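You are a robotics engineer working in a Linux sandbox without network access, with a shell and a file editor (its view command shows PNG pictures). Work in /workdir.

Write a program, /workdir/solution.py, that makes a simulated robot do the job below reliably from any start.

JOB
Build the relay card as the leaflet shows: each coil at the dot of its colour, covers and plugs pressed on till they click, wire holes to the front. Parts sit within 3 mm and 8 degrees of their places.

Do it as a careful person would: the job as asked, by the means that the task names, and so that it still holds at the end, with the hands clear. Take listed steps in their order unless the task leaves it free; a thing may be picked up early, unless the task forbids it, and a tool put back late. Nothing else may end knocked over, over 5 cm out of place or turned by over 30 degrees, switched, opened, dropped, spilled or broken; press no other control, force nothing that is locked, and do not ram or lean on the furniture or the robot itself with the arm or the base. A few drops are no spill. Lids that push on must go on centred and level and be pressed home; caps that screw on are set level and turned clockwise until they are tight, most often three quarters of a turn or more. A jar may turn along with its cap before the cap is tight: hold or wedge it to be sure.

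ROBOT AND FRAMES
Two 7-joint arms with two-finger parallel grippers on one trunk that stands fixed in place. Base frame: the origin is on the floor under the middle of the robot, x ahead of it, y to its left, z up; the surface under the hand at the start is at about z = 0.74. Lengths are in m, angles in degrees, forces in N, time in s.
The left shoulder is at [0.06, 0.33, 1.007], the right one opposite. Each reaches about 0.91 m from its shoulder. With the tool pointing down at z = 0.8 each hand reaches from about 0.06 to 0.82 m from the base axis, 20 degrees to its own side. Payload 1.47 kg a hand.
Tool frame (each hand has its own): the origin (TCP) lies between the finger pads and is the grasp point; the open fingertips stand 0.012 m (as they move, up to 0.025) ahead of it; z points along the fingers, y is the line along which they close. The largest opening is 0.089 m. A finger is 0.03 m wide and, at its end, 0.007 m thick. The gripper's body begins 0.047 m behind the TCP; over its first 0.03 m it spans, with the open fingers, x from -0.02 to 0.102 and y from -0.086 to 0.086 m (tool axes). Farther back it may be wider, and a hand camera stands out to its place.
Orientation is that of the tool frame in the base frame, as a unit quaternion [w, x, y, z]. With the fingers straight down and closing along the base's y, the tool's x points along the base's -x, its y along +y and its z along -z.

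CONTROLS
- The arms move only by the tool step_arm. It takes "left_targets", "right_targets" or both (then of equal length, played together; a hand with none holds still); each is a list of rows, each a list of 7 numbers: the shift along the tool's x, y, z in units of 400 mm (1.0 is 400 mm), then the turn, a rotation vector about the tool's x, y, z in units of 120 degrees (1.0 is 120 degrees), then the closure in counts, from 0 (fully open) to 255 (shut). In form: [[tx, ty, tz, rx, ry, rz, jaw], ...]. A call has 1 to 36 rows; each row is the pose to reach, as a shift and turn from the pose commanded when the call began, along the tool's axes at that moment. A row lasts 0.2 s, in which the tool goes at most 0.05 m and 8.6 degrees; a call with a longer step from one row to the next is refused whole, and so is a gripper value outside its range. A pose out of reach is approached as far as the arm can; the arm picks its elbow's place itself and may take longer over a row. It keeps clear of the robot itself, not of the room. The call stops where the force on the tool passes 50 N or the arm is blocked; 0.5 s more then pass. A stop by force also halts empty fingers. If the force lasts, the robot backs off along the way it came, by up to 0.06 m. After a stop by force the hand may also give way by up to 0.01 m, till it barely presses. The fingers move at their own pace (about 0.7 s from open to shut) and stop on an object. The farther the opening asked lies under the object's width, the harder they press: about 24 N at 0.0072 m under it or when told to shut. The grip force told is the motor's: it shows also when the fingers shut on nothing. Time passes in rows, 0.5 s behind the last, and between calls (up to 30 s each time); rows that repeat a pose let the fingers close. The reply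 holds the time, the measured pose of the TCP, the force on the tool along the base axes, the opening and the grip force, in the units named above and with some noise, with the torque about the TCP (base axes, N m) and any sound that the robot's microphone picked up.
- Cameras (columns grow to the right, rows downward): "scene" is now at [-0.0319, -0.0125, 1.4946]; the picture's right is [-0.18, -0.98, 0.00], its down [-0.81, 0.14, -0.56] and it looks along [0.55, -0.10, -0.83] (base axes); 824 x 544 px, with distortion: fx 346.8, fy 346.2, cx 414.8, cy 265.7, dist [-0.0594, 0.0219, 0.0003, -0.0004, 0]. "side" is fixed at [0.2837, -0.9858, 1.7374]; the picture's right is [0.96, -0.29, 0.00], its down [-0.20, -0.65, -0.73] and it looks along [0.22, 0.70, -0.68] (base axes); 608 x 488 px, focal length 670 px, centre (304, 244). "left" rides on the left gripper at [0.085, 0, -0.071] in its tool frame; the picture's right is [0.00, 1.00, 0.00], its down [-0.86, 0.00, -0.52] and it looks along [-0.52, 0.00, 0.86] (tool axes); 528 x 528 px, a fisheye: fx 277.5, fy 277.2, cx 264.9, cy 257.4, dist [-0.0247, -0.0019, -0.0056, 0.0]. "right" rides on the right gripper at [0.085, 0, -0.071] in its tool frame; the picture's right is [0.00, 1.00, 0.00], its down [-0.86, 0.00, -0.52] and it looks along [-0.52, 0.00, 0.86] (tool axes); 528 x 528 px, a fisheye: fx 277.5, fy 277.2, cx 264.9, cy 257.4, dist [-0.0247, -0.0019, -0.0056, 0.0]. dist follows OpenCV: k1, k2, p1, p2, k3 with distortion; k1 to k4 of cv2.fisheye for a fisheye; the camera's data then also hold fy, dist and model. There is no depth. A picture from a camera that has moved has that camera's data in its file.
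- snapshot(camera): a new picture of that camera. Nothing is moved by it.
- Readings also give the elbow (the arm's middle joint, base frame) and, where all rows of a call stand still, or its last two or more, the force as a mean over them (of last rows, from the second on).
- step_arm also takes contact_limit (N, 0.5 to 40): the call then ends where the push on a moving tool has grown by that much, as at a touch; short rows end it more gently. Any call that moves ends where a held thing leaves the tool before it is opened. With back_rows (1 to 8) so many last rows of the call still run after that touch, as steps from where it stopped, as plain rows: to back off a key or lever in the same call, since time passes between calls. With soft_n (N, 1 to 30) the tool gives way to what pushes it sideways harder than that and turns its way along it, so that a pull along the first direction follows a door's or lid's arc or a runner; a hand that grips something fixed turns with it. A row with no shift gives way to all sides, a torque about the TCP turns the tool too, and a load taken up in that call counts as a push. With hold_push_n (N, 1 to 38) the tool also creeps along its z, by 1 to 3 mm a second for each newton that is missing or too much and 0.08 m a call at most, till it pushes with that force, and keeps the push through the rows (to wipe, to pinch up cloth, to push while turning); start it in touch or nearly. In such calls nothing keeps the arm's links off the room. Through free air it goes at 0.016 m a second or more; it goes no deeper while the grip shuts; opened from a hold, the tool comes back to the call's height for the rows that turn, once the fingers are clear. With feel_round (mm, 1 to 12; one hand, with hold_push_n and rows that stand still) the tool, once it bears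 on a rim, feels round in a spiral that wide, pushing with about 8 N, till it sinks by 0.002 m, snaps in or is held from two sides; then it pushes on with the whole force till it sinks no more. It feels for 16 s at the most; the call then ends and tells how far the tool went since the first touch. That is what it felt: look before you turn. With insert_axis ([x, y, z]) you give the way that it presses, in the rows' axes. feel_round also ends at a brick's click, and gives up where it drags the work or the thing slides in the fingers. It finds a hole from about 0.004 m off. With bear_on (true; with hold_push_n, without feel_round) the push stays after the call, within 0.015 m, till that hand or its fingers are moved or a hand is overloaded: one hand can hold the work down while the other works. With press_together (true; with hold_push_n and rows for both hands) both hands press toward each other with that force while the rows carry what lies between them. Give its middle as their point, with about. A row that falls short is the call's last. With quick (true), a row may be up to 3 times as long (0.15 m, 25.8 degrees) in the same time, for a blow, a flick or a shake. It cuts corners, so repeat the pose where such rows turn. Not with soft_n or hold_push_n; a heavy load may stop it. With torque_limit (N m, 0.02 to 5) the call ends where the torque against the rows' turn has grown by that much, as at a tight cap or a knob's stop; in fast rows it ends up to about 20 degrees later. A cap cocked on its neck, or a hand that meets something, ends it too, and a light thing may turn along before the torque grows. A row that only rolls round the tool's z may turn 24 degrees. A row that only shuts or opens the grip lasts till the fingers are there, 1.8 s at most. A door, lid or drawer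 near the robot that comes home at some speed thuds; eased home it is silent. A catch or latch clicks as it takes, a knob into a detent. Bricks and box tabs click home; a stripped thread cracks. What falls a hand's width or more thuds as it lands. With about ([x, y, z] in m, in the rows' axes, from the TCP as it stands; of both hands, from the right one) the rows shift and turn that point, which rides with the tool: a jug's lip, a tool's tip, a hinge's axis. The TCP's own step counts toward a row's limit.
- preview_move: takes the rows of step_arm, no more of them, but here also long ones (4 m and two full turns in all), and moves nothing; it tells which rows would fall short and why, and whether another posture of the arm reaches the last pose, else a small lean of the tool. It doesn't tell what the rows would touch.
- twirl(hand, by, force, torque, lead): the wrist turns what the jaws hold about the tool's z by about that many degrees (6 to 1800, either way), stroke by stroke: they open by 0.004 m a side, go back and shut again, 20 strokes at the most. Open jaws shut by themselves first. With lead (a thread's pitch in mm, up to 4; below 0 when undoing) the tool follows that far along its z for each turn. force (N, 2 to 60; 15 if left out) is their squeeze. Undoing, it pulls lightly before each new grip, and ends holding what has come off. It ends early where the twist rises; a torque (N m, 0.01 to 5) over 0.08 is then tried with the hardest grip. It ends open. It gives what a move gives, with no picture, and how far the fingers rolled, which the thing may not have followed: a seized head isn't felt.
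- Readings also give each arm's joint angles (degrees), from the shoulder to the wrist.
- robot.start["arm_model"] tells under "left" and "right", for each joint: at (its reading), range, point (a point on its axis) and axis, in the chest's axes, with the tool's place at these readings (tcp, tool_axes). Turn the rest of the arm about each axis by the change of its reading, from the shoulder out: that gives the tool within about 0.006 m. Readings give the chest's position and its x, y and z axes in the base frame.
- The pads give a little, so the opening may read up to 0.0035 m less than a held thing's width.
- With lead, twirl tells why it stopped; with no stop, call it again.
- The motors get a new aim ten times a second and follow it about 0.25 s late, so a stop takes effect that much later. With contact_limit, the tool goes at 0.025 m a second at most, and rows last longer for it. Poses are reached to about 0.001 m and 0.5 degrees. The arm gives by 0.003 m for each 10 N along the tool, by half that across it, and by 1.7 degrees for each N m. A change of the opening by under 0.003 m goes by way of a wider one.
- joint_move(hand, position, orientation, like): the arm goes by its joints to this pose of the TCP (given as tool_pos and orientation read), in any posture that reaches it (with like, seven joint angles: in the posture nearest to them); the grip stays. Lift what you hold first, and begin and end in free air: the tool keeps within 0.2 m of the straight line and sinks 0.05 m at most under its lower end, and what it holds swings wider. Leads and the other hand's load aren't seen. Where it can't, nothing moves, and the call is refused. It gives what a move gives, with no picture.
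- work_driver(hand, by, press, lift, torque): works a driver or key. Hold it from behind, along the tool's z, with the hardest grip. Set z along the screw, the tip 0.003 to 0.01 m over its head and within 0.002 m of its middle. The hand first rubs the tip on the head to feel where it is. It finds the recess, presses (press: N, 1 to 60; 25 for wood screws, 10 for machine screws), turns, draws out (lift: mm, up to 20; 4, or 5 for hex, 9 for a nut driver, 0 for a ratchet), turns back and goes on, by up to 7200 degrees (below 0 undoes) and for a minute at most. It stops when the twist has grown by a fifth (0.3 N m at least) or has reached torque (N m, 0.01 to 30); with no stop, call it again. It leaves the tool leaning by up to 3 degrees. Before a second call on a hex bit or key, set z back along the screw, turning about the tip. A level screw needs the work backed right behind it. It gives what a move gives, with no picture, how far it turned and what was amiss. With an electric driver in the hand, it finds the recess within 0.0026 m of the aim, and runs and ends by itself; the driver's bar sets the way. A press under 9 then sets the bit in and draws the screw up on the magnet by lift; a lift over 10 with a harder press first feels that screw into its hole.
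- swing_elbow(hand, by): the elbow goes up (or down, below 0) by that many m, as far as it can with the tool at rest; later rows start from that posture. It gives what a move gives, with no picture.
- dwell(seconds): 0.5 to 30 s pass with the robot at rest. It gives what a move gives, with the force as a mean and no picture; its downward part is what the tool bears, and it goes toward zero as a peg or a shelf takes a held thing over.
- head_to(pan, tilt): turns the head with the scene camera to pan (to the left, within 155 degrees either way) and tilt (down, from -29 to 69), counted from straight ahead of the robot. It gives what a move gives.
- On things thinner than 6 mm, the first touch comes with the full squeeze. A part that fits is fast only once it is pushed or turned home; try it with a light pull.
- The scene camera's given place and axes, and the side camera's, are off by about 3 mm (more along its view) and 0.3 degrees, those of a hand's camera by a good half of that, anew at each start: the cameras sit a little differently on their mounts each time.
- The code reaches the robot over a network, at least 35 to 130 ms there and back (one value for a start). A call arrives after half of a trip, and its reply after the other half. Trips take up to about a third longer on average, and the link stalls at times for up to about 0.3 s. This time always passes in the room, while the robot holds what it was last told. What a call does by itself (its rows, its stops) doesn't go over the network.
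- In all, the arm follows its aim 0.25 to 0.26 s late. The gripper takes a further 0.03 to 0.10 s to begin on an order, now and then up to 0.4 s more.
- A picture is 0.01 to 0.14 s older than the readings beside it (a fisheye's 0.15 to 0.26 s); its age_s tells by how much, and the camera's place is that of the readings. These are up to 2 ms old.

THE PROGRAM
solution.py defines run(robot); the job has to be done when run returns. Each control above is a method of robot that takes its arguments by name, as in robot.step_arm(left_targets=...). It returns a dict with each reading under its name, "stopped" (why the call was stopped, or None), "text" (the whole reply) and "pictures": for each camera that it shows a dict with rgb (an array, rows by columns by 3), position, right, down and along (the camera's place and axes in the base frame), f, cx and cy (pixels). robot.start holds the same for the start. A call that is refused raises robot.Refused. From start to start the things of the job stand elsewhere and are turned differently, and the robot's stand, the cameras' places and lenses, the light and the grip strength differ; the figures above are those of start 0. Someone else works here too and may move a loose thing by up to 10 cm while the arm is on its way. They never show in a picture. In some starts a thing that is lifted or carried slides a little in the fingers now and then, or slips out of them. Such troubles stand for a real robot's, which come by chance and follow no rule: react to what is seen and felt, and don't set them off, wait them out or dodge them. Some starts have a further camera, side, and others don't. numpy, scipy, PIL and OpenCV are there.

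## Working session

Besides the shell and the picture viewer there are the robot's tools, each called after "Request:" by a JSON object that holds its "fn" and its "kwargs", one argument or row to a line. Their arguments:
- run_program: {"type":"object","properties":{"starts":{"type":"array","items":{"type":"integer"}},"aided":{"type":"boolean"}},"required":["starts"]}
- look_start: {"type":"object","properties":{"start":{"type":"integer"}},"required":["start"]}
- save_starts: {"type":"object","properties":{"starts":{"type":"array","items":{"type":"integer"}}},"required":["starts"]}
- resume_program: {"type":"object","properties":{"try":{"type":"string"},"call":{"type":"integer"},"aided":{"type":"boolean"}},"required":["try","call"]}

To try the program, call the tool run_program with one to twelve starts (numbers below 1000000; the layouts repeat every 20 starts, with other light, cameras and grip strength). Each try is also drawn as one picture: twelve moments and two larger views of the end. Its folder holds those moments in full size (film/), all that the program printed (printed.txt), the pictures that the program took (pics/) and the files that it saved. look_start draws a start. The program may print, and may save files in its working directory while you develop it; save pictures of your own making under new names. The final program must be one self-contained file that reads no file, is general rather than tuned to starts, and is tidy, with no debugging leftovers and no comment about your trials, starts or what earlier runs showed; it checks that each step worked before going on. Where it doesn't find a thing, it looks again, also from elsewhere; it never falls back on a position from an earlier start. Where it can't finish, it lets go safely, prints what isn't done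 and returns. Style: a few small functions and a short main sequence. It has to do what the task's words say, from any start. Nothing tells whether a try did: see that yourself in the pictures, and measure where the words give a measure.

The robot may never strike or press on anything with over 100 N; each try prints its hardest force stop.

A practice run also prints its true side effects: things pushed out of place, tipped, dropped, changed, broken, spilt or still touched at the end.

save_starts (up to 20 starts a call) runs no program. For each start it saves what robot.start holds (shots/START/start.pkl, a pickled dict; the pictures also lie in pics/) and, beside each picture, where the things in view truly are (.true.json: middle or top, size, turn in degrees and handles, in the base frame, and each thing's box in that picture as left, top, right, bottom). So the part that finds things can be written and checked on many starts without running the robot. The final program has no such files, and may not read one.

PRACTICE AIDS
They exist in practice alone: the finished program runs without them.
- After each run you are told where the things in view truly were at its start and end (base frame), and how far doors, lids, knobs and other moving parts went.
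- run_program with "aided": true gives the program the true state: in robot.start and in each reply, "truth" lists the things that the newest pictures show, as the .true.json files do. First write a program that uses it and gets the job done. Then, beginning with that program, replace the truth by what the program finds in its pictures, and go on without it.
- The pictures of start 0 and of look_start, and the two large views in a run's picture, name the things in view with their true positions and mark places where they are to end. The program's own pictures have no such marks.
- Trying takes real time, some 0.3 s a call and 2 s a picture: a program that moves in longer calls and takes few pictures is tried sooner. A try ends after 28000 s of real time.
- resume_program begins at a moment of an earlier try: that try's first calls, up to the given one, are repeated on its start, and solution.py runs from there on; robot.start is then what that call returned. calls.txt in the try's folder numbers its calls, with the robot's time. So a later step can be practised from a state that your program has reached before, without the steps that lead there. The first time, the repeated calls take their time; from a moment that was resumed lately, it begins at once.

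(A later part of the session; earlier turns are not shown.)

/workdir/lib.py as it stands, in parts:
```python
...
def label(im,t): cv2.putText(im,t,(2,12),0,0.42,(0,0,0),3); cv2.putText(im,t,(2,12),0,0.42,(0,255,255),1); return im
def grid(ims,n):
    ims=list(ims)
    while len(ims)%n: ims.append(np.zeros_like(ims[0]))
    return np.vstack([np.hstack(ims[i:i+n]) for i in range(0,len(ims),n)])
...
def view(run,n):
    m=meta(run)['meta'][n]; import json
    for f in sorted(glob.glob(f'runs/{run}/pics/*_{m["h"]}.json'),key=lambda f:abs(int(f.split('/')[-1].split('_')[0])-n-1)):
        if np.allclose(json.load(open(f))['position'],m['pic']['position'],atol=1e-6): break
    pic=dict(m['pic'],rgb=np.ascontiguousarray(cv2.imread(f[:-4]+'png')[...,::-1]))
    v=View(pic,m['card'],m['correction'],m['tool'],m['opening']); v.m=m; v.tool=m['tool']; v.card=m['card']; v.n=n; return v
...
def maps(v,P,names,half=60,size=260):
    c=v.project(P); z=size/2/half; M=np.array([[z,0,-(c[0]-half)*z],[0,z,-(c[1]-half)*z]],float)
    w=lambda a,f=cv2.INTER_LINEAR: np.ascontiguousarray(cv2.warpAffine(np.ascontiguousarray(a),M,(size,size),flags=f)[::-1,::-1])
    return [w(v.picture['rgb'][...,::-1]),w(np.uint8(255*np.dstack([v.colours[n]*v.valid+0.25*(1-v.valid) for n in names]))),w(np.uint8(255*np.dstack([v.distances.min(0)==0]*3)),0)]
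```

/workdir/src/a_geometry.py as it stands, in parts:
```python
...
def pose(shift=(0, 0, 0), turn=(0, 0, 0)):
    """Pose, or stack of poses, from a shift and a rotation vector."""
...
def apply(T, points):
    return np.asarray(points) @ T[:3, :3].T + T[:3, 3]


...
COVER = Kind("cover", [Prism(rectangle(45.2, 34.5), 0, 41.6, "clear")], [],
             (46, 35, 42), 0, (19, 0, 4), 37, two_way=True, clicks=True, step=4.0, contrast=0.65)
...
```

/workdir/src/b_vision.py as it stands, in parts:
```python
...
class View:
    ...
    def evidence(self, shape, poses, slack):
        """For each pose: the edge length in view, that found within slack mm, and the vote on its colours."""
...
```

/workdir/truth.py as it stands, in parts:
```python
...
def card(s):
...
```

```bash
cd /workdir && cat src/e_grasp.py src/f_job.py src/z_debug.py stress.py
```

```text
# ---------------------------------------------------------------- choosing a grip

Grasp = namedtuple("Grasp", "cost tool width opening like")
Move = namedtuple("Move", "part arm grasp goal final")


@functools.lru_cache
def grasps(kind):
    """Ways to hold a part between the pads, with a cost for a poorer hold or less play.

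    The tool's pose is in the part's frame; like is the index of the first grasp with the same attitude.
    """
    options = []
    for yaw, pitch in itertools.product((0, 180, 90, -90), range(-165, 181, 15)):
        frame = pose(kind.middle, (0, 0, yaw)) @ pose(turn=(0, 180 + pitch, 0))
        (x, y, z), like = apply(inv(frame), kind.points).T, len(options)
        for aside, shallow in itertools.product((0, -5, 5, -10, 10), (0, 0.15, 0.35, 0.65, 1)):
            depth = kind.depth - shallow * kind.grip[2]
            outside = np.maximum(abs(x - aside) - 15, z - depth)
            held, near = y[outside < -1.3 - 2 * shallow ** 2], y[outside < 1.3]
            width = len(held) and np.ptp(held)
            if width and width > max(np.ptp(near) - 0.5, kind.grip[int(yaw % 180 == 0)] - 1.2):
                tool = frame @ pose((aside, held.min() + width / 2, depth - tip_reach(width)))
                cost = 0.4 * abs(aside) + 60 * shallow ** 2 + abs(pitch) / 30
                options += [Grasp(cost + 6 - play / 2, tool, width, round(width + play), like) for play in (12, 6)]
    return options


def hover(tool):
    """The pose from which the hand goes in, and to which it backs off."""
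    return raised(tool @ pose((0, 0, -25)), 22)


def crowding(solids, tool, grasp):
    """A cost for how near the hand comes to the solids on its last way in and as it shuts."""
    solids, room = solids[gaps(solids, tool[:3, 3]) < 230], np.inf
    way = [tool, tool @ pose((0, 0, -12)), tool @ pose((0, 0, -25)), hover(tool), raised(tool, 15)]
    for T, opening in [(tool, round(grasp.width))] + [(T, grasp.opening) for T in way]:
        room = np.minimum(room, gaps(solids, apply(T, hand_points(opening))))
        if room.min() < 0.8:
            return np.inf
    return np.maximum(3.5 - room, 0).sum() * 2


def stands(bench, part, attitudes=None):
    """Poses of a part on free places of the mat, facing all ways: upright, or in the given attitudes."""
    attitudes = pose(turn=part.kind.set_down) if attitudes is None else attitudes
    resting = [raised(T, -apply(T, part.kind.edges)[:, 2].min()) for T in attitudes @ pose(-part.kind.middle)]
    solids = bench.solids(without=part)
    disc = np.vstack([at_height(circle(r), 3) for r in np.linspace(1, part.kind.grip.max() / 2 + 20, 8)])
    free = [spot for spot in lattice(range(-155, 80, 20), range(-270, 280, 20), [MAT_Z]).reshape(-1, 3)
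            if gaps(solids, apply(bench.card, spot + disc)).min() > 1]
    best = [spot for y in (10, -90, 110) for spot in sorted(free, key=lambda spot: norm(spot - (-130, y, 0)))[:1]]
    return [bench.card @ pose(spot) @ yaw @ T for spot in best for T in resting for yaw in YAWS[::3]]


def plan_grasp(bench, arm, part, start, goals, most_lean=62):
    """The best grasp that lifts a part from a pose and sets it at one of the goals, with that goal; or None."""
    options, solids = grasps(part.kind), bench.solids(without=part)
    poses = np.array([*goals, start])[:, None]
    tools = poses @ [grasp.tool for grasp in options]
    leans = 180 - lean_of(tools)
    costs = [grasp.cost for grasp in options] + (leans[-1] / 18) ** 2 + ((leans / 15) ** 2 + lean_of(poses) / 3)[:-1]
    costs[(leans[-1] > 66) | (leans[:-1] > most_lean)] = np.inf

    @functools.cache
    def reached(at, i):
        return bench.can_reach(arm, tools[at, i]) and bench.can_reach(arm, raised(hover(tools[at, i]), 55))

    @functools.cache
    def trouble(at, i):
        return crowding(solids, tools[at, i], options[i]) if reached(at, options[i].like) else np.inf

    @functools.cache
    def leads_on(goal):
        return lean_of(goals[goal]) < 45 or any(plan_grasp(bench, other, part, goals[goal], stands(bench, part))
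                                                for other in bench.arms)

    best, plan = np.inf, None
    for goal, i in zip(*np.unravel_index(np.argsort(costs.round(2), None, kind="stable"), costs.shape)):
        cost = costs[goal, i]
        if cost >= best:
            break
        if cost + trouble(-1, i) < best and cost + trouble(-1, i) + trouble(goal, i) < best and leads_on(goal):
            best, plan = cost + trouble(-1, i) + trouble(goal, i) - 0.5, (options[i], goals[goal])
    return plan


def plan_move(bench, parts, seat):
    """The most direct move toward a seat: into it, else upright on the mat, else laid so that it can be stood up.

    If none of the parts can be gripped, the move takes a neighbour out of the way.
    """
    if not parts:
        raise Setback(f"no {seat.kind.name} is in sight")
    seats = [seat.pose, seat.pose @ pose(turn=(0, 0, 180))][:1 + seat.kind.two_way]
    neighbours = [other for other in bench.loose if 0 < norm(other.middle - parts[0].middle) < 65]
    for part, goals in itertools.chain(((part, seats) for part in parts),
                                       ((part, stands(bench, part)) for part in parts),
                                       ((part, stands(bench, part, FACES_DOWN[1:5])) for part in parts),
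                                       ((part, stands(bench, part)) for part in neighbours)):
        for arm in sorted(bench.arms, key=lambda arm: -arm.side * bench.place(part)[1]):
            plan = plan_grasp(bench, arm, part, part.pose, goals, 20 if goals is seats else 62)
            if plan:
                return Move(part, arm, *plan, goals is seats)
    raise Setback(f"there is no room to grip the {seat.kind.name}")


# ---------------------------------------------------------------- the job

def holds(arm, grasp):
    return arm.asked_opening == 0 and -4 < arm.opening - grasp.width < 2


def pick(bench, part, grasp, views):
    """Grips and lifts a part that the views show; returns its pose in the tool's frame."""
    arm, kind = bench.arm, part.kind

    def look_again():
        views.append(arm.look(bench.card))
        T = settle(kind, part.pose, views).pose
        if not shows(views[-1:], kind, T):
            raise Setback(f"the {kind.name} is no longer where it was")
        return T

    bench.travel(hover(part.pose @ grasp.tool), grasp.opening)
    tool = look_again() @ grasp.tool
    for target, rest in ((tool @ pose((0, 0, -25)), 0), (tool, 2)):
        arm.move(target, rest=rest, contact_limit=TOUCH)
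        if norm((arm.tool - target)[:3, 3]) > 3:
            raise Setback(f"something is in the way to the {kind.name}")
    T = look_again()
    arm.move(arm.aim, 0, rest=1)
    if not holds(arm, grasp):
        raise Setback(f"the fingers didn't close on the {kind.name}")
    held = aligned(kind, inv(arm.tool) @ T, np.array([0, 1, 0]))[0]
    if arm.move(raised(arm.aim, 20), contact_limit=12)["stopped"]:
        raise Setback(f"the {kind.name} is stuck")
    return pose((0, -(held @ grasp.tool)[1, 3], 0)) @ held


def insert(bench, kind, held, seat):
    """Sets the held part into its seat by feel; tells whether it went home."""
    arm, tool = bench.arm, seat @ inv(held)

    def home(reply):
        return "heard: snap" in reply["text"] if kind.clicks else (arm.tool - tool)[2, 3] < 0.6 * kind.entry

    bench.travel(raised(tool, kind.entry + 15), load=apply(held, kind.points))
    for spiral in (3, 6):
        if home(arm.sink(tool[2, 3] - 4)):
            return True
        if (arm.tool - tool)[2, 3] > kind.entry + 8:
            break
        if home(arm.move(arm.aim, rest=8, hold_push_n=18 if kind.clicks else 6, feel_round=spiral,
                         insert_axis=(-arm.aim[2, :3]).tolist())):
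            return True
    if arm.move(raised(arm.aim, kind.entry + 5), contact_limit=12)["stopped"]:
        raise Setback(f"the {kind.name} is stuck")
    return False


def set_down(bench, kind, held, stand):
    tool = stand @ inv(held)
    bench.travel(raised(tool, 15), load=apply(held, kind.points))
    bench.arm.sink(tool[2, 3] - 3)
    bench.loose.append(Part(kind, stand))


def make(bench, move, views):
    """Makes a planned move; tells whether the part is then in its seat. If it won't go in, it goes on the mat."""
    part, arm, grasp, goal, final = move
    bench.use(arm)
    bench.loose.remove(part)
    try:
        held = pick(bench, part, grasp, views)
        if final and insert(bench, part.kind, held, goal):
            return True
        if final:
            goal = next((T for T in stands(bench, part, pose(turn=part.kind.set_down[:1])) if bench.can_reach(arm, T @ grasp.tool)
                         and crowding(bench.solids(), T @ grasp.tool, grasp) < 5), part.pose)
        set_down(bench, part.kind, held, goal)
        return False
    except Setback:
        arm.move(arm.aim)
        if holds(arm, grasp):
            arm.sink(CARD_HEIGHT)
        raise
    finally:
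        arm.move(arm.aim, grasp.opening)
        arm.move(arm.aim @ pose((0, 0, -25)))
        arm.move(raised(arm.aim, 22), rest=2)


def fill(bench, seat):
    """Brings a loose part into a seat, by way of the mat if it can't be gripped for that where it lies."""
    for _ in range(5):
        parts = sorted((p for p in bench.loose if p.kind is seat.kind), key=lambda part: -part.score)
        strays = [part for part in parts if (abs(bench.place(part)[:2]) < (65, 140)).all()]
        rough = plan_move(bench, strays or parts, seat)
        bench.use(rough.arm)
        part, views = bench.measure(rough.part)
        if make(bench, plan_move(bench, [part], seat), views):
            bench.seated.append(seat)
            bench.inspect()
            break
    if seat not in bench.seated:
        raise Setback(f"the {seat.kind.name} isn't in its seat")


def prepare(bench):
    """Finds the card, reads its dots and finds the parts."""
    bench.find_card()
    views = [view for arm in bench.arms for view in bench.measure_card(arm)]
    bench.seats = seats_of(bench.card, views)
    for arm in reversed(bench.arms):
        bench.survey(arm)


def run(robot):
    bench, upset = Bench(robot), False
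    while bench.setbacks < 14 and (not bench.seats or bench.empty_seats()):
        try:
            if not bench.seats:
                prepare(bench)
            elif upset:
                bench.take_stock()
            fill(bench, bench.empty_seats()[0])
            upset = False
        except Setback as setback:
            print(f"Setback: {setback}.")
            bench.setbacks, upset = bench.setbacks + 1, True
    bench.park()
    print([s.kind.name for s in bench.empty_seats()])


# ================= debug only
import pickle, time, traceback, builtins, warnings
warnings.simplefilter("ignore")
np.set_printoptions(suppress=True, precision=2, linewidth=220)
_D = dict(n=0, meta={}, bench=None, clock=0, events=[])
def _log(*a):
    with open('log.txt', 'a') as f: builtins.print(*a, file=f)
def print(*a):
    _log('PRINT', *a); builtins.print(_D['n'], *a)
def _rel(T):
    b = _D['bench']; T = inv(b.card) @ T if b is not None and b.card is not None else T
    return T
def _p(T, tool=False):
    R = T @ DOWN if tool else T
    e = Rotation.from_matrix(R[:3, :3]).as_euler('ZYX', degrees=True)
    return '(%.1f %.1f %.1f|%.1f %.1f %.1f)' % (*T[:3, 3], *e)
def _s(x, rel=True):
    if isinstance(x, Part): return '%s%s%.2f' % (x.kind.name, _p(_rel(x.pose) if x.pose[2, 3] > 300 else DOWN @ x.pose), x.score)
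    if isinstance(x, Grasp): return 'G[%.1f %s w%.1f o%d]' % (x.cost, _p(x.tool, True), x.width, x.opening)
    if isinstance(x, np.ndarray) and x.shape == (4, 4) and x[2, 3] < 300: return _p(DOWN @ x)
    if isinstance(x, (Kind, Arm)): return x.name
    if isinstance(x, View): return 'v%d' % getattr(x, 'n', -1)
    if isinstance(x, (Bench, dict)): return ''
    if isinstance(x, np.ndarray) and x.shape == (4, 4): return _p(_rel(x), x[2, 2] < -0.3)
    if isinstance(x, (list, tuple)): return '[%d]' % len(x) if len(x) > 3 and isinstance(x[0], np.ndarray) else '[' + ' '.join(map(_s, x)) + ']'
    if isinstance(x, float): return '%.2f' % x
    return str(x)
class _Robot:
    def __init__(s, r): s.r = r; s.start = r.start; s.Refused = r.Refused
    def __getattr__(s, name):
        def call(**k):
            try: o = getattr(s.r, name)(**k)
            except s.Refused as e:
                _D['n'] += 1; _log(_D['n'], name, 'REFUSED', e); raise
            _D['n'] += 1; h = k.get('hand') or ('left' if 'left_targets' in k else 'right' if 'right_targets' in k else None)
            if name == 'snapshot':
                _D['truth'] = o.get('truth'); _log(' ', _D['n'], 'snap', k['camera']); return o
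            if h is None: _log(' ', _D['n'], name, k); return o
            w, x, y, z = o[h + '_orientation']; T = pose(np.array(o[h + '_tool_pos']) * 1000, Rotation.from_quat([x, y, z, w]).as_rotvec(degrees=True))
            extra = [l for l in o['text'].split('\n') if l and not l.startswith(('left_', 'right_', 'clock', 'chest', 'head', 'left joints', 'right joints'))]
            opts = {a[:4]: b for a, b in k.items() if a in ('contact_limit', 'hold_push_n', 'feel_round', 'soft_n')}
            if name == 'joint_move': opts = 'J%s d%.0f' % (np.round(o[h + '_joint angles']).astype(int).tolist(), abs(np.subtract(k['like'], o[h + '_joint angles'])).max())
            _log(' ', _D['n'], '%.0fs' % o['clock'], h[0], name[0], _p(_rel(T), True), 'F', np.round(o.get(h + '_mean force', o[h + '_contact_force']), 1), 'w%.1f' % (1000 * o[h + '_gripper_width']), 'g%.0f' % o[h + '_gripper_force'], opts or '', 'STOP ' + str(o['stopped']) if o['stopped'] else '', *[e for e in extra if not o['stopped'] or str(o['stopped']) not in e])
            return o
        return call
def _wrap(f):
    def g(*a, **k):
        t = time.process_time(); n = _D['n']
        if f.__name__ in ('fill',): _log('==', n, f.__name__, *map(_s, a))
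        r = f(*a, **k); _log('>', f.__name__, '->', _s(r), 'cpu%.1f' % (time.process_time() - t))
        if f.__name__ == 'pick': _D['events'].append((f.__name__, _D['n'], a[1].kind.name, r, [a[1].pose]))
        return r
    return g
for _n in 'fill plan_move pick calibrate insert set_down'.split():
    if _n in globals(): globals()[_n] = _wrap(globals()[_n])
def _upd(s, views, area, f=Bench.update):
    old = list(s.loose); t = time.process_time(); f(s, views, area); new = [p for p in s.loose if p not in old]
    _D['events'].append(('update', [v.n for v in views], area, [(p.kind.name, p.pose, p.score) for p in new], None))
    _log('> update', _s(views), _s(new), 'n', len(s.loose) + len(s.seated), 'cpu%.1f' % (time.process_time() - t))
Bench.update = _upd
def shows(views, kind, T, f=shows):
    shifts = np.vstack([(0, 0, 0)] + [at_height(circle(radius, corners=12), 0) for radius in (4.5, 7, 11)])
    a = agreement(kind, pose(shifts) @ T, views, 1); r = f(views, kind, T)
    _log('> shows', _s(views), kind.name, _s(T), '%.2f %.2f' % (a[0], a[0] - a[1:].max()), r); return r
def _sink(s, h, f=Arm.sink):
    if _D.get('truth'): s.look(_D['bench'].card)
    r = f(s, h); _log('> sink over %.1f' % (s.tool[2, 3] - h - 4)); return r
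Arm.sink = _sink
_init, _look, _run = Bench.__init__, Arm.look, run
def _init2(s, r): _D['bench'] = s; _init(s, r)
def _look2(s, card):
    v = _look(s, card); v.n = _D['n']
    _D['meta'][v.n] = dict(h=s.name, tool=s.tool, opening=s.opening, card=card, correction=s.correction, truth=_D['truth'], pic={k: x for k, x in v.picture.items() if k != 'rgb'},
                           seated=[(p.kind.name, p.pose) for p in _D['bench'].seated], loose=[(p.kind.name, p.pose) for p in _D['bench'].loose])
    return v
Bench.__init__, Arm.look = _init2, _look2
def run(robot):
    t = time.time()
    try: _run(_Robot(robot))
    except Exception: print(traceback.format_exc()[-900:])
    pickle.dump(dict(meta=_D['meta'], events=_D['events'], tall=_D['bench'].tall), open('meta.pkl', 'wb'))
    _log('real', time.time() - t, 'cpu', time.process_time())

# ================= stress only: lets parts fall on the way, to practise the recovery
_S = dict(rng=None, n=0)
def insert(bench, kind, held, seat, f=insert):
    if _S['rng'] is None:
        r = _S['rng'] = np.random.default_rng(int(abs(bench.robot.start['left_tool_pos'][0]) * 1e4)); _S['when'] = {r.integers(0, 4), r.integers(4, 6), r.integers(6, 8), r.integers(8, 12), r.integers(12, 16)}
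    r, arm = _S['rng'], bench.arm
    if len(bench.seated) in _S['when']:
        _S['when'].remove(len(bench.seated))
        for _ in range(30):
            a = r.uniform(0.2, 1.0); p = (1 - a) * (arm.tool @ held)[:3, 3] + a * seat[:3, 3]
            T = pose(turn=(0, 0, r.uniform(0, 360))) @ pose(turn=(0, r.choice([0, 20, 40, 55]), 0)) @ DOWN @ held
            T[:3, 3] = 0; T[:3, 3] = p[0], p[1], CARD_HEIGHT + 58 - apply(T, kind.edges)[:, 2].min()
            if bench.can_reach(arm, T @ inv(held)):
                bench.travel(T @ inv(held), load=apply(held, kind.points)); arm.move(arm.aim, 60)
                raise Setback('STRESS drop ' + kind.name)
    return f(bench, kind, held, seat)
```

```bash
cd /workdir && cat lib.py t_upd.py lg.sh sm.sh ed.py; ls runs; free -m; nproc
```

```text
import glob,pickle,time
for f in sorted(glob.glob('/workdir/src/[a-y]_*.py')): exec(compile(open(f).read(),f,'exec'))
np.set_printoptions(suppress=True,precision=2,linewidth=200)
def load(f): return pickle.load(open(f,'rb'))
def oldview(f,card=None,c=np.zeros(9)):
    d=load(f); T=np.eye(4); T[:3,:3]=d['R']; T[:3,3]=d['p']*1000
    v=View(d['pic'],card,c,T if d['pic']['model']=='fisheye' else None,d['w']*1000); v.truth=d['truth']; v.h=d['h']; return v
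def draw(v,shape,T,half=45,size=300,c=None):
    c=v.project(apply(T,shape.middle)) if c is None else c; z=size/2/half
    M=np.array([[z,0,-(c[0]-half)*z],[0,z,-(c[1]-half)*z]],float)
    im=cv2.warpAffine(np.ascontiguousarray(v.picture['rgb'][...,::-1]),M,(size,size),flags=cv2.INTER_CUBIC)
    ok=shape.visible(shape.edges,apply(inv(T),v.pose[:3,3]))
    for u in v.project(apply(T,shape.edges[ok])):
        val=v.valid[int(np.clip(u[1],0,v.valid.shape[0]-1)),int(np.clip(u[0],0,v.valid.shape[1]-1))]; u=(u-c+half)*z
        cv2.circle(im,(int(u[0]*8),int(u[1]*8)),7,(0,0,255) if val else (255,128,0),-1,cv2.LINE_AA,3)
    return np.ascontiguousarray(im[::-1,::-1])
def label(im,t): cv2.putText(im,t,(2,12),0,0.42,(0,0,0),3); cv2.putText(im,t,(2,12),0,0.42,(0,255,255),1); return im
def grid(ims,n):
    ims=list(ims)
    while len(ims)%n: ims.append(np.zeros_like(ims[0]))
    return np.vstack([np.hstack(ims[i:i+n]) for i in range(0,len(ims),n)])
def compare(p,truth):
    lo=np.min([q.low for q in p.kind.prisms],0); hi=np.max([q.high for q in p.kind.prisms],0); c=apply(p.pose,(lo+hi)/2)
    T=[t for t in truth if t['name'].endswith(p.kind.name)]
    if not T: return None
    t=min(T,key=lambda t:norm(np.array(t['centre'])*1000-c)); e=c-np.array(t['centre'])*1000
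    if norm(e)>10: return None
    yaw=np.degrees(np.arctan2(-p.pose[1,1],-p.pose[0,1])); m=180 if p.kind.two_way else 360
    return t,e,(yaw-t['yaw']+m/2)%m-m/2,np.degrees(np.arccos(np.clip(p.pose[2,2],-1,1)))-t['tilt']
KIND={k.name:k for k in KINDS}
@functools.cache
def meta(run): return load(f'runs/{run}/meta.pkl')
def view(run,n):
    m=meta(run)['meta'][n]; import json
    for f in sorted(glob.glob(f'runs/{run}/pics/*_{m["h"]}.json'),key=lambda f:abs(int(f.split('/')[-1].split('_')[0])-n-1)):
        if np.allclose(json.load(open(f))['position'],m['pic']['position'],atol=1e-6): break
    pic=dict(m['pic'],rgb=np.ascontiguousarray(cv2.imread(f[:-4]+'png')[...,::-1]))
    v=View(pic,m['card'],m['correction'],m['tool'],m['opening']); v.m=m; v.tool=m['tool']; v.card=m['card']; v.n=n; return v
def eul(T): return np.r_[T[:3,3],Rotation.from_matrix(T[:3,:3]).as_euler('ZYX',degrees=True)].round(1)
def maps(v,P,names,half=60,size=260):
    c=v.project(P); z=size/2/half; M=np.array([[z,0,-(c[0]-half)*z],[0,z,-(c[1]-half)*z]],float)
    w=lambda a,f=cv2.INTER_LINEAR: np.ascontiguousarray(cv2.warpAffine(np.ascontiguousarray(a),M,(size,size),flags=f)[::-1,::-1])
    return [w(v.picture['rgb'][...,::-1]),w(np.uint8(255*np.dstack([v.colours[n]*v.valid+0.25*(1-v.valid) for n in names]))),w(np.uint8(255*np.dstack([v.distances.min(0)==0]*3)),0)]
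"""replays updates: t_upd.py close|survey RUN..."""
import os; os.environ['OMP_NUM_THREADS']=os.environ['OPENBLAS_NUM_THREADS']='1'
from lib import *
import sys,re
cv2.setNumThreads(1)
class R: start=load('shots/8/start.pkl'); Refused=Exception
mode=sys.argv[1]
for run in sys.argv[2:]:
    run,*only=run.split(':'); N=bad=0; t0=time.time(); lows=[]; errs=[]
    for l in open(f'runs/{run}/log.txt'):
        if not l.startswith('> update'): continue
        ns=list(map(int,re.findall(r'v(\d+)',l)))
        if (len(ns)>2)!=(mode=='survey') or only and str(ns[0]) not in only: continue
        V=[view(run,n) for n in ns]; m=V[-1].m; b=Bench(R); b.card=V[0].card; side=1 if m['h']=='left' else -1
        b.seats=[Part(k,np.eye(4)) for k in KINDS for _ in range(2 if 'coil' in k.name else 4)]
        b.seated=[Part(KIND[k],T) for k,T in m['seated']]; b.loose=[Part(KIND[k],T,0.7) for k,T in m['loose']]
        if mode=='survey': area=[(-270,210),sorted((-20*side,440*side))]; b.loose=[]
        else:
            c=np.mean([apply(v.tool,CAMERA) for v in V],0)-80*unit(V[0].tool[:3,0]*(1,1,0)); x,y,_=apply(inv(b.card),c); area=[(x-55,x+55),(y-55,y+55)]
        old=list(b.loose)
        if mode=='survey': b.update(V,area); new=b.loose
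        else:
            b.look_at=lambda *a:V; p=min(b.loose,key=lambda p:norm((p.middle-c)[:2]))
            try: b.measure(p)
            except Setback: pass
            new=[p for p in b.loose if p not in old]
        truth=list({(t['name'],tuple(t['centre'])):t for v in V for t in v.m['truth']}.values()); hit=[]
        for p in new:
            r=compare(p,truth); N+=1
            if not r: print(run,ns[0],'FALSE',p.kind.name,eul(inv(b.card)@p.pose),round(p.score,2)); continue
            hit.append(r[0]); lows.append((round(float(p.score),2),p.kind.name[:3])); errs.append(norm(r[1][:2]))
            if norm(r[1])>3.5 or abs(r[3])>7 or (r[0]['tilt']<40 and abs(r[2])>8): print(run,ns[0],'OFF',p.kind.name,eul(inv(b.card)@p.pose),round(p.score,2),r[1].round(1),round(r[2]),'tilt',r[0]['tilt'],'yaw',r[0]['yaw'])
        for t in truth:
            c2=np.array(t['centre'])*1000; q=apply(inv(b.card),c2)
            if t not in hit and all(lo+12<u<hi-12 for u,(lo,hi) in zip(q,area)) and all(norm(c2-p.middle)>10 or not t['name'].endswith(p.kind.name) for p in b.seated+new): print(run,ns[0],'MISS',t['name'],q.round(),t['tilt'])
    print(run,N,'fits; lowest',sorted(lows)[:5],'xy err',np.percentile(errs,[50,90,100]).round(1),'t%.0f'%(time.time()-t0),flush=True)
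#!/bin/bash
sed -E -e 's/STOP stopped in row [0-9]+ \([a-z]+ hand\): the force on the tool changed.*as the tool got/TOUCH/; s/STOP stopped in row [0-9]+ \([a-z]+ hand\)/STOP/; s/; the commanded pose is now the measured one//; s/F \[ *-?0\.[0-9]? +-?0\.[0-9]? +-?0\.[0-9]? *\]//; s/-0\.0([ |)])/0\1/g; s/ 0\.0([ |)])/ 0\1/g; s/ +/ /g' runs/$1/log.txt
#!/bin/bash
for r in "$@"; do echo -n "$r"; ./lg.sh $r | grep -E "^> sink|'feel'|^== |heard: snap|set_down|^PRINT Set" | sed -E 's/^== ([0-9]+) fill (.)[a-z]* ?(c?)[a-z]*\(.*/ |\2\3@\1/; s/> sink over//; s/.*feel.: ([0-9]).*touch: \[([^]]*)\](.*)/ F\1[\2]\3/; s/0\.00([0-9])([0-9])/\1.\2/g; s/.*TOUCH heard: snap/ */; s/ heard: snap/*/; s/> set_down.*/ DOWN/; s/PRINT Setback: (.{0,60}).*/ !!\1/; s/, /,/g' | tr -d '\n'; echo; tail -1 runs/$r/log.txt | cut -c1-60; done
def sub(f,a,b):
    f='/workdir/src/'+[x for x in __import__('os').listdir('/workdir/src') if x.startswith(f+'_')][0]
    s=open(f).read(); assert s.count(a)==1,(f,a,s.count(a)); open(f,'w').write(s.replace(a,b))
def between(f,a,b,new):
    f='/workdir/src/'+[x for x in __import__('os').listdir('/workdir/src') if x.startswith(f+'_')][0]
    s=open(f).read(); i=s.index(a); j=s.index(b,i) if b else len(s); open(f,'w').write(s[:i]+new+s[j:])
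002_start8
003_start2
004_start0
004_start1
004_start14
004_start6
004_start7
004_start9
005_start0
005_start11
005_start15
006_start0
007_start0
007_start1
007_start8
008_start18
008_start8
009_start23
009_start24
009_start27
009_start29
009_start32
009_start33
009_start36
009_start38
009_start39
               total        used        free      shared  buff/cache   available
Mem:            3984         275        3777          13         110        3708
Swap:              0           0           0
2
```

```bash
cd /workdir && for r in 24 29 32 33 36 39; do echo == $r; grep -E "^> shows.*False" runs/009_start$r/log.txt; done; ./lg.sh 009_start24 | sed -n '/^ 43[0-9] /,/^ 46[0-9] /p' | cut -c1-220 | head -50
```

```text
== 24
> shows [v450] cover (50.9 -259.5 -2.3|-0.4 0.0 -0.0) 0.82 -0.04 False
> shows [v748] cover (-74.2 -85.0 14.3|-93.6 0.0 90.0) 0.17 -0.27 False
== 29
== 32
> shows [v373] armature (-208.8 213.2 -11.5|-180.0 -0.0 0.0) -0.88 -0.46 False
== 33
== 36
> shows [v608] armature (16.2 33.5 28.8|-1.2 -0.0 -0.0) 0.67 -0.00 False
== 39
> shows [v485] armature (-19.6 -49.2 0.2|-166.5 -0.0 0.0) 0.43 -0.01 False
 430 925s l s (14.4 -90.1 80.5|0.1 0.1 -0.2) w14.2 g23 
 431 snap left
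 432 928s l s (14.9 -90.7 56.9|0.1 0.1 -0.2) F [1.4 0.3 0.2] w14.2 g23 {'cont': 4} TOUCH
> sink over -0.6
> insert -> True cpu0.2
 433 929s l s (15.1 -89.7 57.0|0.1 0.1 -0.2) w25.9 g0 
 434 930s l s (14.3 -90.1 82.9|0.1 0 -0.2) F [-1. 0.2 0.1] w25.9 g0 
 435 933s l s (14.9 -90.2 104.0|0.1 0.1 -0.2) w25.9 g0 
 436 snap left
> shows [v436] armature (14.4 88.4 28.1|0.2 0 0) 0.94 0.34 True
> shows [v436] armature (14.9 29.8 27.8|1.4 0 0) 1.04 0.48 True
> shows [v436] armature (16.1 -29.3 27.0|0.7 0 0) 1.08 0.50 True
> shows [v436] armature (14.7 -90.2 28.2|0.2 0 0) 1.03 0.29 True
> fill -> None cpu10.6
== 436 fill cover(19.0 90.0 4.0|0 0 0.0)1.00
> plan_move -> [cover(50.0 -260.0 -2.3|-0.7 0 0)1.14 right G[0.0 (0.0 0 45.0|180.0 0 0) w34.5 o46] (19.0 90.0 4.0|0 0 0.0) True] cpu0.1
 437 936s l j (-91.2 500.0 247.2|90.3 0 -0.2) w25.9 g0 J[-25, -30, -2, 139, -1, 70, -116] d2 
 438 937s l s (-91.0 500.3 246.9|90.3 0 -0.2) w0.0 g18 
 439 940s r j (85.8 -302.3 81.0|-134.8 0 0.3) F [ 0.6 -1.3 0. ] w0.1 g18 J[-4, 10, 5, 128, -2, 41, -43] d5 
 440 941s r s (85.5 -302.6 81.0|-134.8 0 0.3) w0.1 g18 
 441 snap right
 442 943s r j (6.8 -223.9 81.0|-134.7 0 0.3) F [-1.3 0.2 -0.8] w0.1 g18 J[3, -1, 10, 143, 0, 38, -32] d10 
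 443 945s r s (7.2 -224.3 80.9|-134.8 0 0.3) w0.1 g18 
 444 snap right
> update [v441 v444] [cover(51.0 -259.5 -2.1|-0.5 0 0)0.89] n 16 cpu2.7
> plan_move -> [cover(51.0 -259.5 -2.1|-0.5 0 0)0.89 right G[0.0 (0.0 0 45.0|180.0 0 0) w34.5 o46] (19.0 90.0 4.0|0 0 0.0) True] cpu0.0
 445 951s r j (51.1 -259.8 89.9|179.6 0.1 -0.3) w0.1 g18 J[0, 4, 6, 135, 0, 41, 7] d6 
 446 953s r s (50.8 -259.5 89.9|179.8 0.1 -0.2) w46.0 g0 
 447 snap right
> shows [v447] cover (51.0 -259.5 -2.2|-0.5 0 0) 0.89 0.10 True
 448 955s r s (51.3 -259.6 67.6|179.7 0.1 -0.2) w46.0 g0 {'cont': 4} 
 449 958s r s (50.9 -259.0 42.3|179.8 0.1 -0.2) w46.0 g0 {'cont': 4} 
 450 snap right
> shows [v450] cover (50.9 -259.5 -2.3|-0.4 0 0) 0.82 -0.04 False
 451 960s r s (50.9 -259.0 42.3|179.7 0.1 -0.2) w46.0 g0 
 452 961s r s (50.9 -259.0 42.3|179.7 0.1 -0.2) w46.0 g0 
 453 962s r s (51.5 -259.2 67.3|179.8 0.1 -0.2) w46.0 g0 
 454 964s r s (50.9 -259.2 89.4|179.7 0.1 -0.3) w46.0 g0 
PRINT Setback: the cover is no longer where it was.
 455 snap right
 456 966s r j (69.4 85.4 80.7|-89.9 -0.1 -0.1) w46.0 g0 J[40, 33, 2, 94, -1, 53, -48] d2 
 457 968s r s (69.6 85.5 81.0|-89.7 -0.2 -0.1) w0.0 g19 
 458 snap right
 459 970s r j (-41.0 85.3 81.3|-89.8 -0.1 0.1) w0.0 g18 J[51, 19, -1, 115, 0, 45, -41] d1 
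 460 971s r s (-40.7 85.3 80.8|-89.7 -0.2 -0.1) w0.0 g18 
```

```bash
cd /workdir && for r in 24 29 32 33 36 39; do echo == $r; ./lg.sh 009_start$r | grep -B2 -E "^PRINT Setback: the .* no longer" | grep -vE "^ [0-9]+ " | cut -c1-200; done
```

```text
== 24
PRINT Setback: the cover is no longer where it was.
--
> update [v494 v497] [] n 15 cpu0.6
PRINT Setback: the cover is no longer where it was.
--
> update [v537 v540] [] n 15 cpu0.1
PRINT Setback: the cover is no longer where it was.
--
PRINT Setback: the cover is no longer where it was.
== 29
== 32
PRINT Setback: the armature is no longer where it was.
== 33
== 36
> update [v561 v564] [] n 15 cpu0.1
PRINT Setback: the cover is no longer where it was.
--
> update [v604 v607] [] n 15 cpu0.1
PRINT Setback: the cover is no longer where it was.
== 39
PRINT Setback: the armature is no longer where it was.
--
> update [v601 v604] [] n 15 cpu0.9
PRINT Setback: the cover is no longer where it was.
--
> update [v644 v647] [] n 15 cpu0.1
PRINT Setback: the cover is no longer where it was.
```

```bash
cd /workdir && ./lg.sh 009_start24 | sed -n '/^ 454 /,/^ 600 /p' | grep -vE "^ [0-9]+ " | cut -c1-420; echo; ./lg.sh 009_start36 | sed -n '/^ 480 /,/^ 660 /p' | grep -vE "^ [0-9]+ |shows" | cut -c1-420; echo;  ./lg.sh 009_start39 | sed -n '/^ 540 /,/^ 660 /p' | grep -vE "^ [0-9]+ |shows" | cut -c1-420
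```

```text
PRINT Setback: the cover is no longer where it was.
> shows [v458 v461] armature (14.1 89.4 29.0|0.2 0 0) 1.10 0.52 True
> shows [v458 v461] armature (14.4 29.9 28.7|1.0 0 0) 0.79 0.30 True
> shows [v464 v467] armature (15.6 -30.0 28.4|-1.1 0 0) 1.09 0.52 True
> shows [v464 v467] armature (15.1 -90.3 28.6|-0.5 0 0) 0.78 0.33 True
> update [v470 v473 v476 v479 v482 v485] [cover(50.3 -260.2 -2.6|-0.4 0 0)1.21 cover(-29.5 -260.4 -3.2|179.6 0 0)0.99 cover(-29.5 -190.4 -2.8|0.0 0 0)0.94 cover(50.3 -190.1 -2.7|-0.3 0 0)0.98 plug(-129.7 -160.3 -2.9|1.5 0 0)0.88 plug(-147.6 -226.2 -2.9|137.7 0 0)0.87 plug(-129.9 -110.2 -2.4|2.6 0 0)0.87 plug(-129.9 -60.5 -2.4|-0.4 0 0)0.86] n 16 cpu50.3
== 485 fill cover(19.0 90.0 4.0|0 0 0.0)1.00
> plan_move -> [cover(50.3 -260.2 -2.6|-0.4 0 0)1.21 right G[0.0 (0.0 0 45.0|180.0 0 0) w34.5 o46] (19.0 90.0 4.0|0 0 0.0) True] cpu0.0
> update [v488 v491] [] n 15 cpu1.5
> update [v494 v497] [] n 15 cpu0.6
PRINT Setback: the cover is no longer where it was.
> shows [v501 v504] armature (14.0 89.3 28.9|0.0 0 0) 1.10 0.55 True
> shows [v501 v504] armature (14.3 29.4 28.8|1.5 0 0) 0.81 0.35 True
> shows [v507 v510] armature (15.5 -29.7 28.6|-1.2 0 0) 1.09 0.50 True
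> shows [v507 v510] armature (15.1 -90.7 28.7|-0.1 0 0) 0.78 0.26 True
> update [v513 v516 v519 v522 v525 v528] [cover(50.6 -260.3 -2.8|-0.5 0 0)1.03 plug(-147.8 -226.3 -3.2|140.1 0 0.0)0.97 cover(-29.5 -190.4 -2.8|-179.7 0 0.0)0.96 plug(-130.1 -60.3 -3.2|0.4 0 0.0)0.93 cover(-29.6 -260.2 -2.8|180.0 0 0.0)0.91 plug(-130.0 -110.4 -2.8|0.4 0 0.0)0.89 cover(50.4 -190.2 -2.6|179.9 0 0)0.88 plug(-130.2 -160.3 -2.8|0.8 0 0)0.88] n 16 cpu40.1
== 528 fill cover(19.0 90.0 4.0|0 0 0.0)1.00
> plan_move -> [cover(50.6 -260.3 -2.8|-0.5 0 0)1.03 right G[0.0 (0.0 0 45.0|180.0 0 0) w34.5 o46] (19.0 90.0 4.0|0 0 0.0) True] cpu0.0
> update [v531 v534] [] n 15 cpu1.2
> update [v537 v540] [] n 15 cpu0.1
PRINT Setback: the cover is no longer where it was.
> shows [v541] armature (15.6 91.3 28.4|2.2 0 0) 0.56 0.00 True
> shows [v541] armature (15.3 34.5 28.1|0.6 0 0) 0.65 0.00 True
> shows [v544 v547] armature (14.7 29.8 29.4|0.0 0 0) 1.09 0.53 True
> shows [v544 v547] armature (15.4 -29.1 29.2|0.0 0 0) 0.81 0.31 True
> shows [v550 v553] armature (15.1 -90.4 28.8|0.3 0 0) 1.09 0.52 True
> update [v556 v559 v562 v565 v568 v571] [cover(50.4 -260.2 -2.7|178.6 0 0.0)1.26 cover(-29.3 -260.5 -3.5|179.7 0 0.0)1.13 cover(-29.6 -190.5 -3.0|-1.2 0 0)1.04 plug(-129.8 -160.4 -2.9|1.5 0 0)0.96 plug(-129.9 -110.4 -3.0|-0.2 0 0)0.94 cover(50.6 -190.3 -3.4|179.9 0 0.0)1.04 plug(-147.7 -226.2 -2.9|137.7 0 0)0.89 plug(-130.1 -60.4 -2.9|1.1 0 0)0.86] n 16 cpu46.4
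== 571 fill cover(19.0 90.0 4.0|0 0 0.0)1.00
> plan_move -> [cover(50.4 -260.2 -2.7|178.6 0 0.0)1.26 right G[0.0 (0 0 45.0|0.0 0 0) w34.5 o46] (19.0 90.0 4.0|0 0 0.0) True] cpu0.0
> update [v574 v577] [] n 15 cpu0.6
> update [v580 v583] [cover(50.2 -260.1 -2.7|179.8 0 0)1.00] n 16 cpu1.6
> plan_move -> [cover(50.2 -260.1 -2.7|-0.2 0 0)1.01 right G[0.0 (0.0 0 45.0|180.0 0 0) w34.5 o46] (19.0 90.0 4.0|0 0 0.0) True] cpu0.0
> shows [v586] cover (50.2 -260.1 -2.8|-0.2 0 0) 0.96 0.21 True
> shows [v589] cover (50.3 -260.1 -2.9|-0.3 0 0) 0.99 0.20 True
> pick -> (-0.5 0 -45.2|180.0 0.1 0) cpu0.4
> sink over 0.2
> insert -> True cpu0.2

> sink over 0.5
> insert -> True cpu0.2
> fill -> None cpu4.4
== 499 fill cover(19.0 30.0 4.0|0 0 0.0)1.00
> plan_move -> [cover(-29.3 -190.4 -2.9|-0.6 0 0)1.14 right G[0.0 (0 0 45.0|0.0 0 0) w34.5 o46] (19.0 30.0 4.0|0 0 0.0) True] cpu0.0
> update [v502 v505] [cover(-29.2 -189.9 -2.6|0.2 0 0)1.41] n 16 cpu1.2
> plan_move -> [cover(-29.2 -189.9 -2.6|0.2 0 0)1.41 right G[0.0 (0 0 45.0|0.0 0 0) w34.5 o46] (19.0 30.0 4.0|0 0 0.0) True] cpu0.0
> pick -> (-0.2 0 -45.2|0.0 -0.1 0) cpu0.4
PRINT Setback: STRESS drop cover.
> update [v537 v540 v543 v546 v549 v552] [cover(57.2 -271.5 -2.4|15.8 0 0)1.08 cover(50.2 -190.0 -2.6|-178.5 0 0)0.96 plug(-116.8 -41.3 -3.6|32.1 0 0)0.93 cover(-32.6 -153.8 20.4|48.5 -90.0 0)1.05 plug(-129.5 -160.3 -3.0|0.8 0 0)0.91 plug(-129.5 -210.3 -2.9|0.3 0 0)0.89 plug(-129.5 -110.0 -2.5|2.6 0 0)0.86] n 16 cpu34.5
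== 552 fill cover(19.0 30.0 4.0|0 0 0.0)1.00
> plan_move -> [cover(57.2 -271.5 -2.4|15.8 0 0)1.08 right G[0.0 (0.0 0 45.0|180.0 0 0) w34.5 o46] (19.0 30.0 4.0|0 0 0.0) True] cpu0.0
> update [v555 v558] [] n 15 cpu0.4
> update [v561 v564] [] n 15 cpu0.1
PRINT Setback: the cover is no longer where it was.
> update [v580 v583 v586 v589 v592 v595] [cover(57.8 -271.5 -2.8|16.4 0 0)1.06 plug(-116.8 -41.3 -3.5|31.5 0 0.0)0.97 plug(-129.9 -160.3 -3.2|0.7 0 0)0.93 cover(-59.6 -185.6 20.6|-131.5 -90.0 0)1.03 plug(-129.3 -210.3 -3.4|1.4 0 0.0)0.92 cover(50.9 -190.1 -2.5|0.2 0 0)0.92 plug(-129.8 -110.2 -3.2|-0.3 0 0)0.90] n 16 cpu46.8
== 595 fill cover(19.0 30.0 4.0|0 0 0.0)1.00
> plan_move -> [cover(57.8 -271.5 -2.8|16.4 0 0)1.06 right G[0.0 (0.0 0 45.0|180.0 0 0) w34.5 o46] (19.0 30.0 4.0|0 0 0.0) True] cpu0.0
> update [v598 v601] [] n 15 cpu0.6
> update [v604 v607] [] n 15 cpu0.1
PRINT Setback: the cover is no longer where it was.
> update [v624 v627 v630 v633 v636 v639] [cover(57.3 -271.2 -2.3|-164.2 0 0.0)1.16 cover(51.0 -190.1 -3.4|-179.0 0 0)0.98 plug(-129.5 -110.5 -3.2|0.3 0 0)0.96 plug(-116.7 -41.4 -3.4|32.0 0 0)0.95 plug(-129.6 -160.4 -3.4|1.1 0 0)0.93 cover(-31.8 -154.6 19.8|-132.9 90.0 0)1.10 plug(-129.6 -210.3 -3.1|1.6 0 0)0.92] n 16 cpu37.4
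== 639 fill cover(19.0 30.0 4.0|0 0 0.0)1.00
> plan_move -> [cover(57.3 -271.2 -2.3|-164.2 0 0.0)1.16 right G[0.0 (0 0 45.0|0.0 0 0) w34.5 o46] (19.0 30.0 4.0|0 0 0.0) True] cpu0.0
> update [v642 v645] [] n 15 cpu0.6
> update [v648 v651] [cover(58.1 -270.9 -2.9|16.4 0 0.0)1.12] n 16 cpu2.3
> plan_move -> [cover(58.1 -270.9 -2.9|-163.6 0 0)1.12 right G[0.0 (0 0 45.0|0.0 0 0) w34.5 o46] (19.0 30.0 4.0|0 0 0.0) True] cpu0.0
> pick -> (-0.6 0 -45.2|0.0 0 0) cpu0.4

> update [v546 v549 v552 v555 v558 v561] [cover(34.4 -262.3 -3.4|-80.2 0 0)1.21 cover(-29.5 -260.3 -3.4|179.9 0 0.0)1.12 cover(-30.0 -189.9 -3.0|179.5 0 0.0)1.12 cover(50.3 -190.0 -3.5|179.4 0 0.0)1.07 plug(-111.3 -194.2 -3.4|-7.8 0 0)0.98 plug(-130.0 -160.0 -3.2|0.4 0 0)0.95 plug(-130.1 -109.9 -3.2|-0.3 0 0.0)0.93 armature(-160.3 -73.6 -3.0|-128.7 0 0)0.90 plug(-129.9 -59.8 -2.8|0.3 0 0)0.85] n 16 cpu30.9
== 561 fill armature(14.3 -90.0 28.5|0 0 0.0)1.00
> plan_move -> [armature(-160.3 -73.6 -3.0|-128.7 0 0)0.90 right G[2.0 (5.0 0 29.0|180.0 0 0) w13.8 o26] (14.3 -90.0 28.5|0 0 0.0) True] cpu0.2
> update [v564 v567] [armature(-160.4 -73.7 -3.1|-128.5 0 0.0)1.04 plug(-130.0 -109.9 -3.3|1.1 0 0)1.01 plug(-130.0 -59.7 -3.5|1.3 0 0)0.93] n 16 cpu2.9
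> plan_move -> [armature(-160.4 -73.7 -3.1|-128.5 0 0.0)1.04 right G[2.0 (5.0 0 29.0|180.0 0 0) w13.8 o26] (14.3 -90.0 28.5|0 0 0.0) True] cpu0.2
> pick -> (4.5 0 -28.8|-180.0 -0.2 0) cpu0.4
> sink over 9.1
> insert -> True cpu0.2
> fill -> None cpu5.7
== 592 fill cover(19.0 90.0 4.0|0 0 0.0)1.00
> plan_move -> [cover(34.4 -262.3 -3.4|-80.2 0 0)1.21 right G[0.0 (0 0 45.0|0.0 0 0) w34.5 o46] (19.0 90.0 4.0|0 0 0.0) True] cpu0.1
> update [v595 v598] [] n 15 cpu1.2
> update [v601 v604] [] n 15 cpu0.9
PRINT Setback: the cover is no longer where it was.
> update [v620 v623 v626 v629 v632 v635] [cover(34.7 -262.0 -3.5|99.7 0 0)1.18 cover(-29.6 -190.1 -3.0|-179.8 0 0)1.04 cover(-29.5 -260.0 -3.3|179.5 0 0)0.99 plug(-111.5 -194.1 -3.2|-9.3 0 0)0.93 plug(-129.7 -159.8 -3.0|0.8 0 0)0.92 plug(-129.5 -109.7 -2.7|2.6 0 0)0.92 plug(-129.7 -59.9 -2.9|0.1 0 0)0.91 cover(50.1 -190.0 -2.6|0.0 0 0)0.84] n 16 cpu48.6
== 635 fill cover(19.0 90.0 4.0|0 0 0.0)1.00
> plan_move -> [cover(34.7 -262.0 -3.5|99.7 0 0)1.18 right G[0.0 (0 0 45.0|0.0 0 0) w34.5 o46] (19.0 90.0 4.0|0 0 0.0) True] cpu0.0
> update [v638 v641] [] n 15 cpu1.7
> update [v644 v647] [] n 15 cpu0.1
PRINT Setback: the cover is no longer where it was.
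PRINT ['cover', 'cover', 'cover', 'cover', 'plug', 'plug', 'plug', 'plug']
real 3446.4303588867188 cpu 591.21291353
```

```bash
cd /workdir && cat > t_cov.py <<'E'
from lib import *
ims=[]
for run,ns,P in [('009_start24',[441,444,488,491,494,497],(50.3,-260.2,-2.6,-0.4)),('009_start36',[555,558,561],(57.5,-271.3,-2.6,16)),('009_start39',[595,598,601],(34.5,-262.2,-3.2,-80.2))]:
    for n in ns:
        v=view(run,n); T=v.card@pose(P[:3],(0,0,P[3])); s,f,c=[float(x[0]) for x in v.evidence(COVER,T,0.6)]
        m=maps(v,apply(T,COVER.middle),['clear']*3,half=130,size=260)
        label(m[0],f'{run[-2:]} {n} e{(f-.4*s)/COVER.length:.2f} c{c/COVER.area:.2f}'); ims+=m
cv2.imwrite('v/cov1.png',grid(ims,6))
E
python t_cov.py
```

```text
(no output)
```

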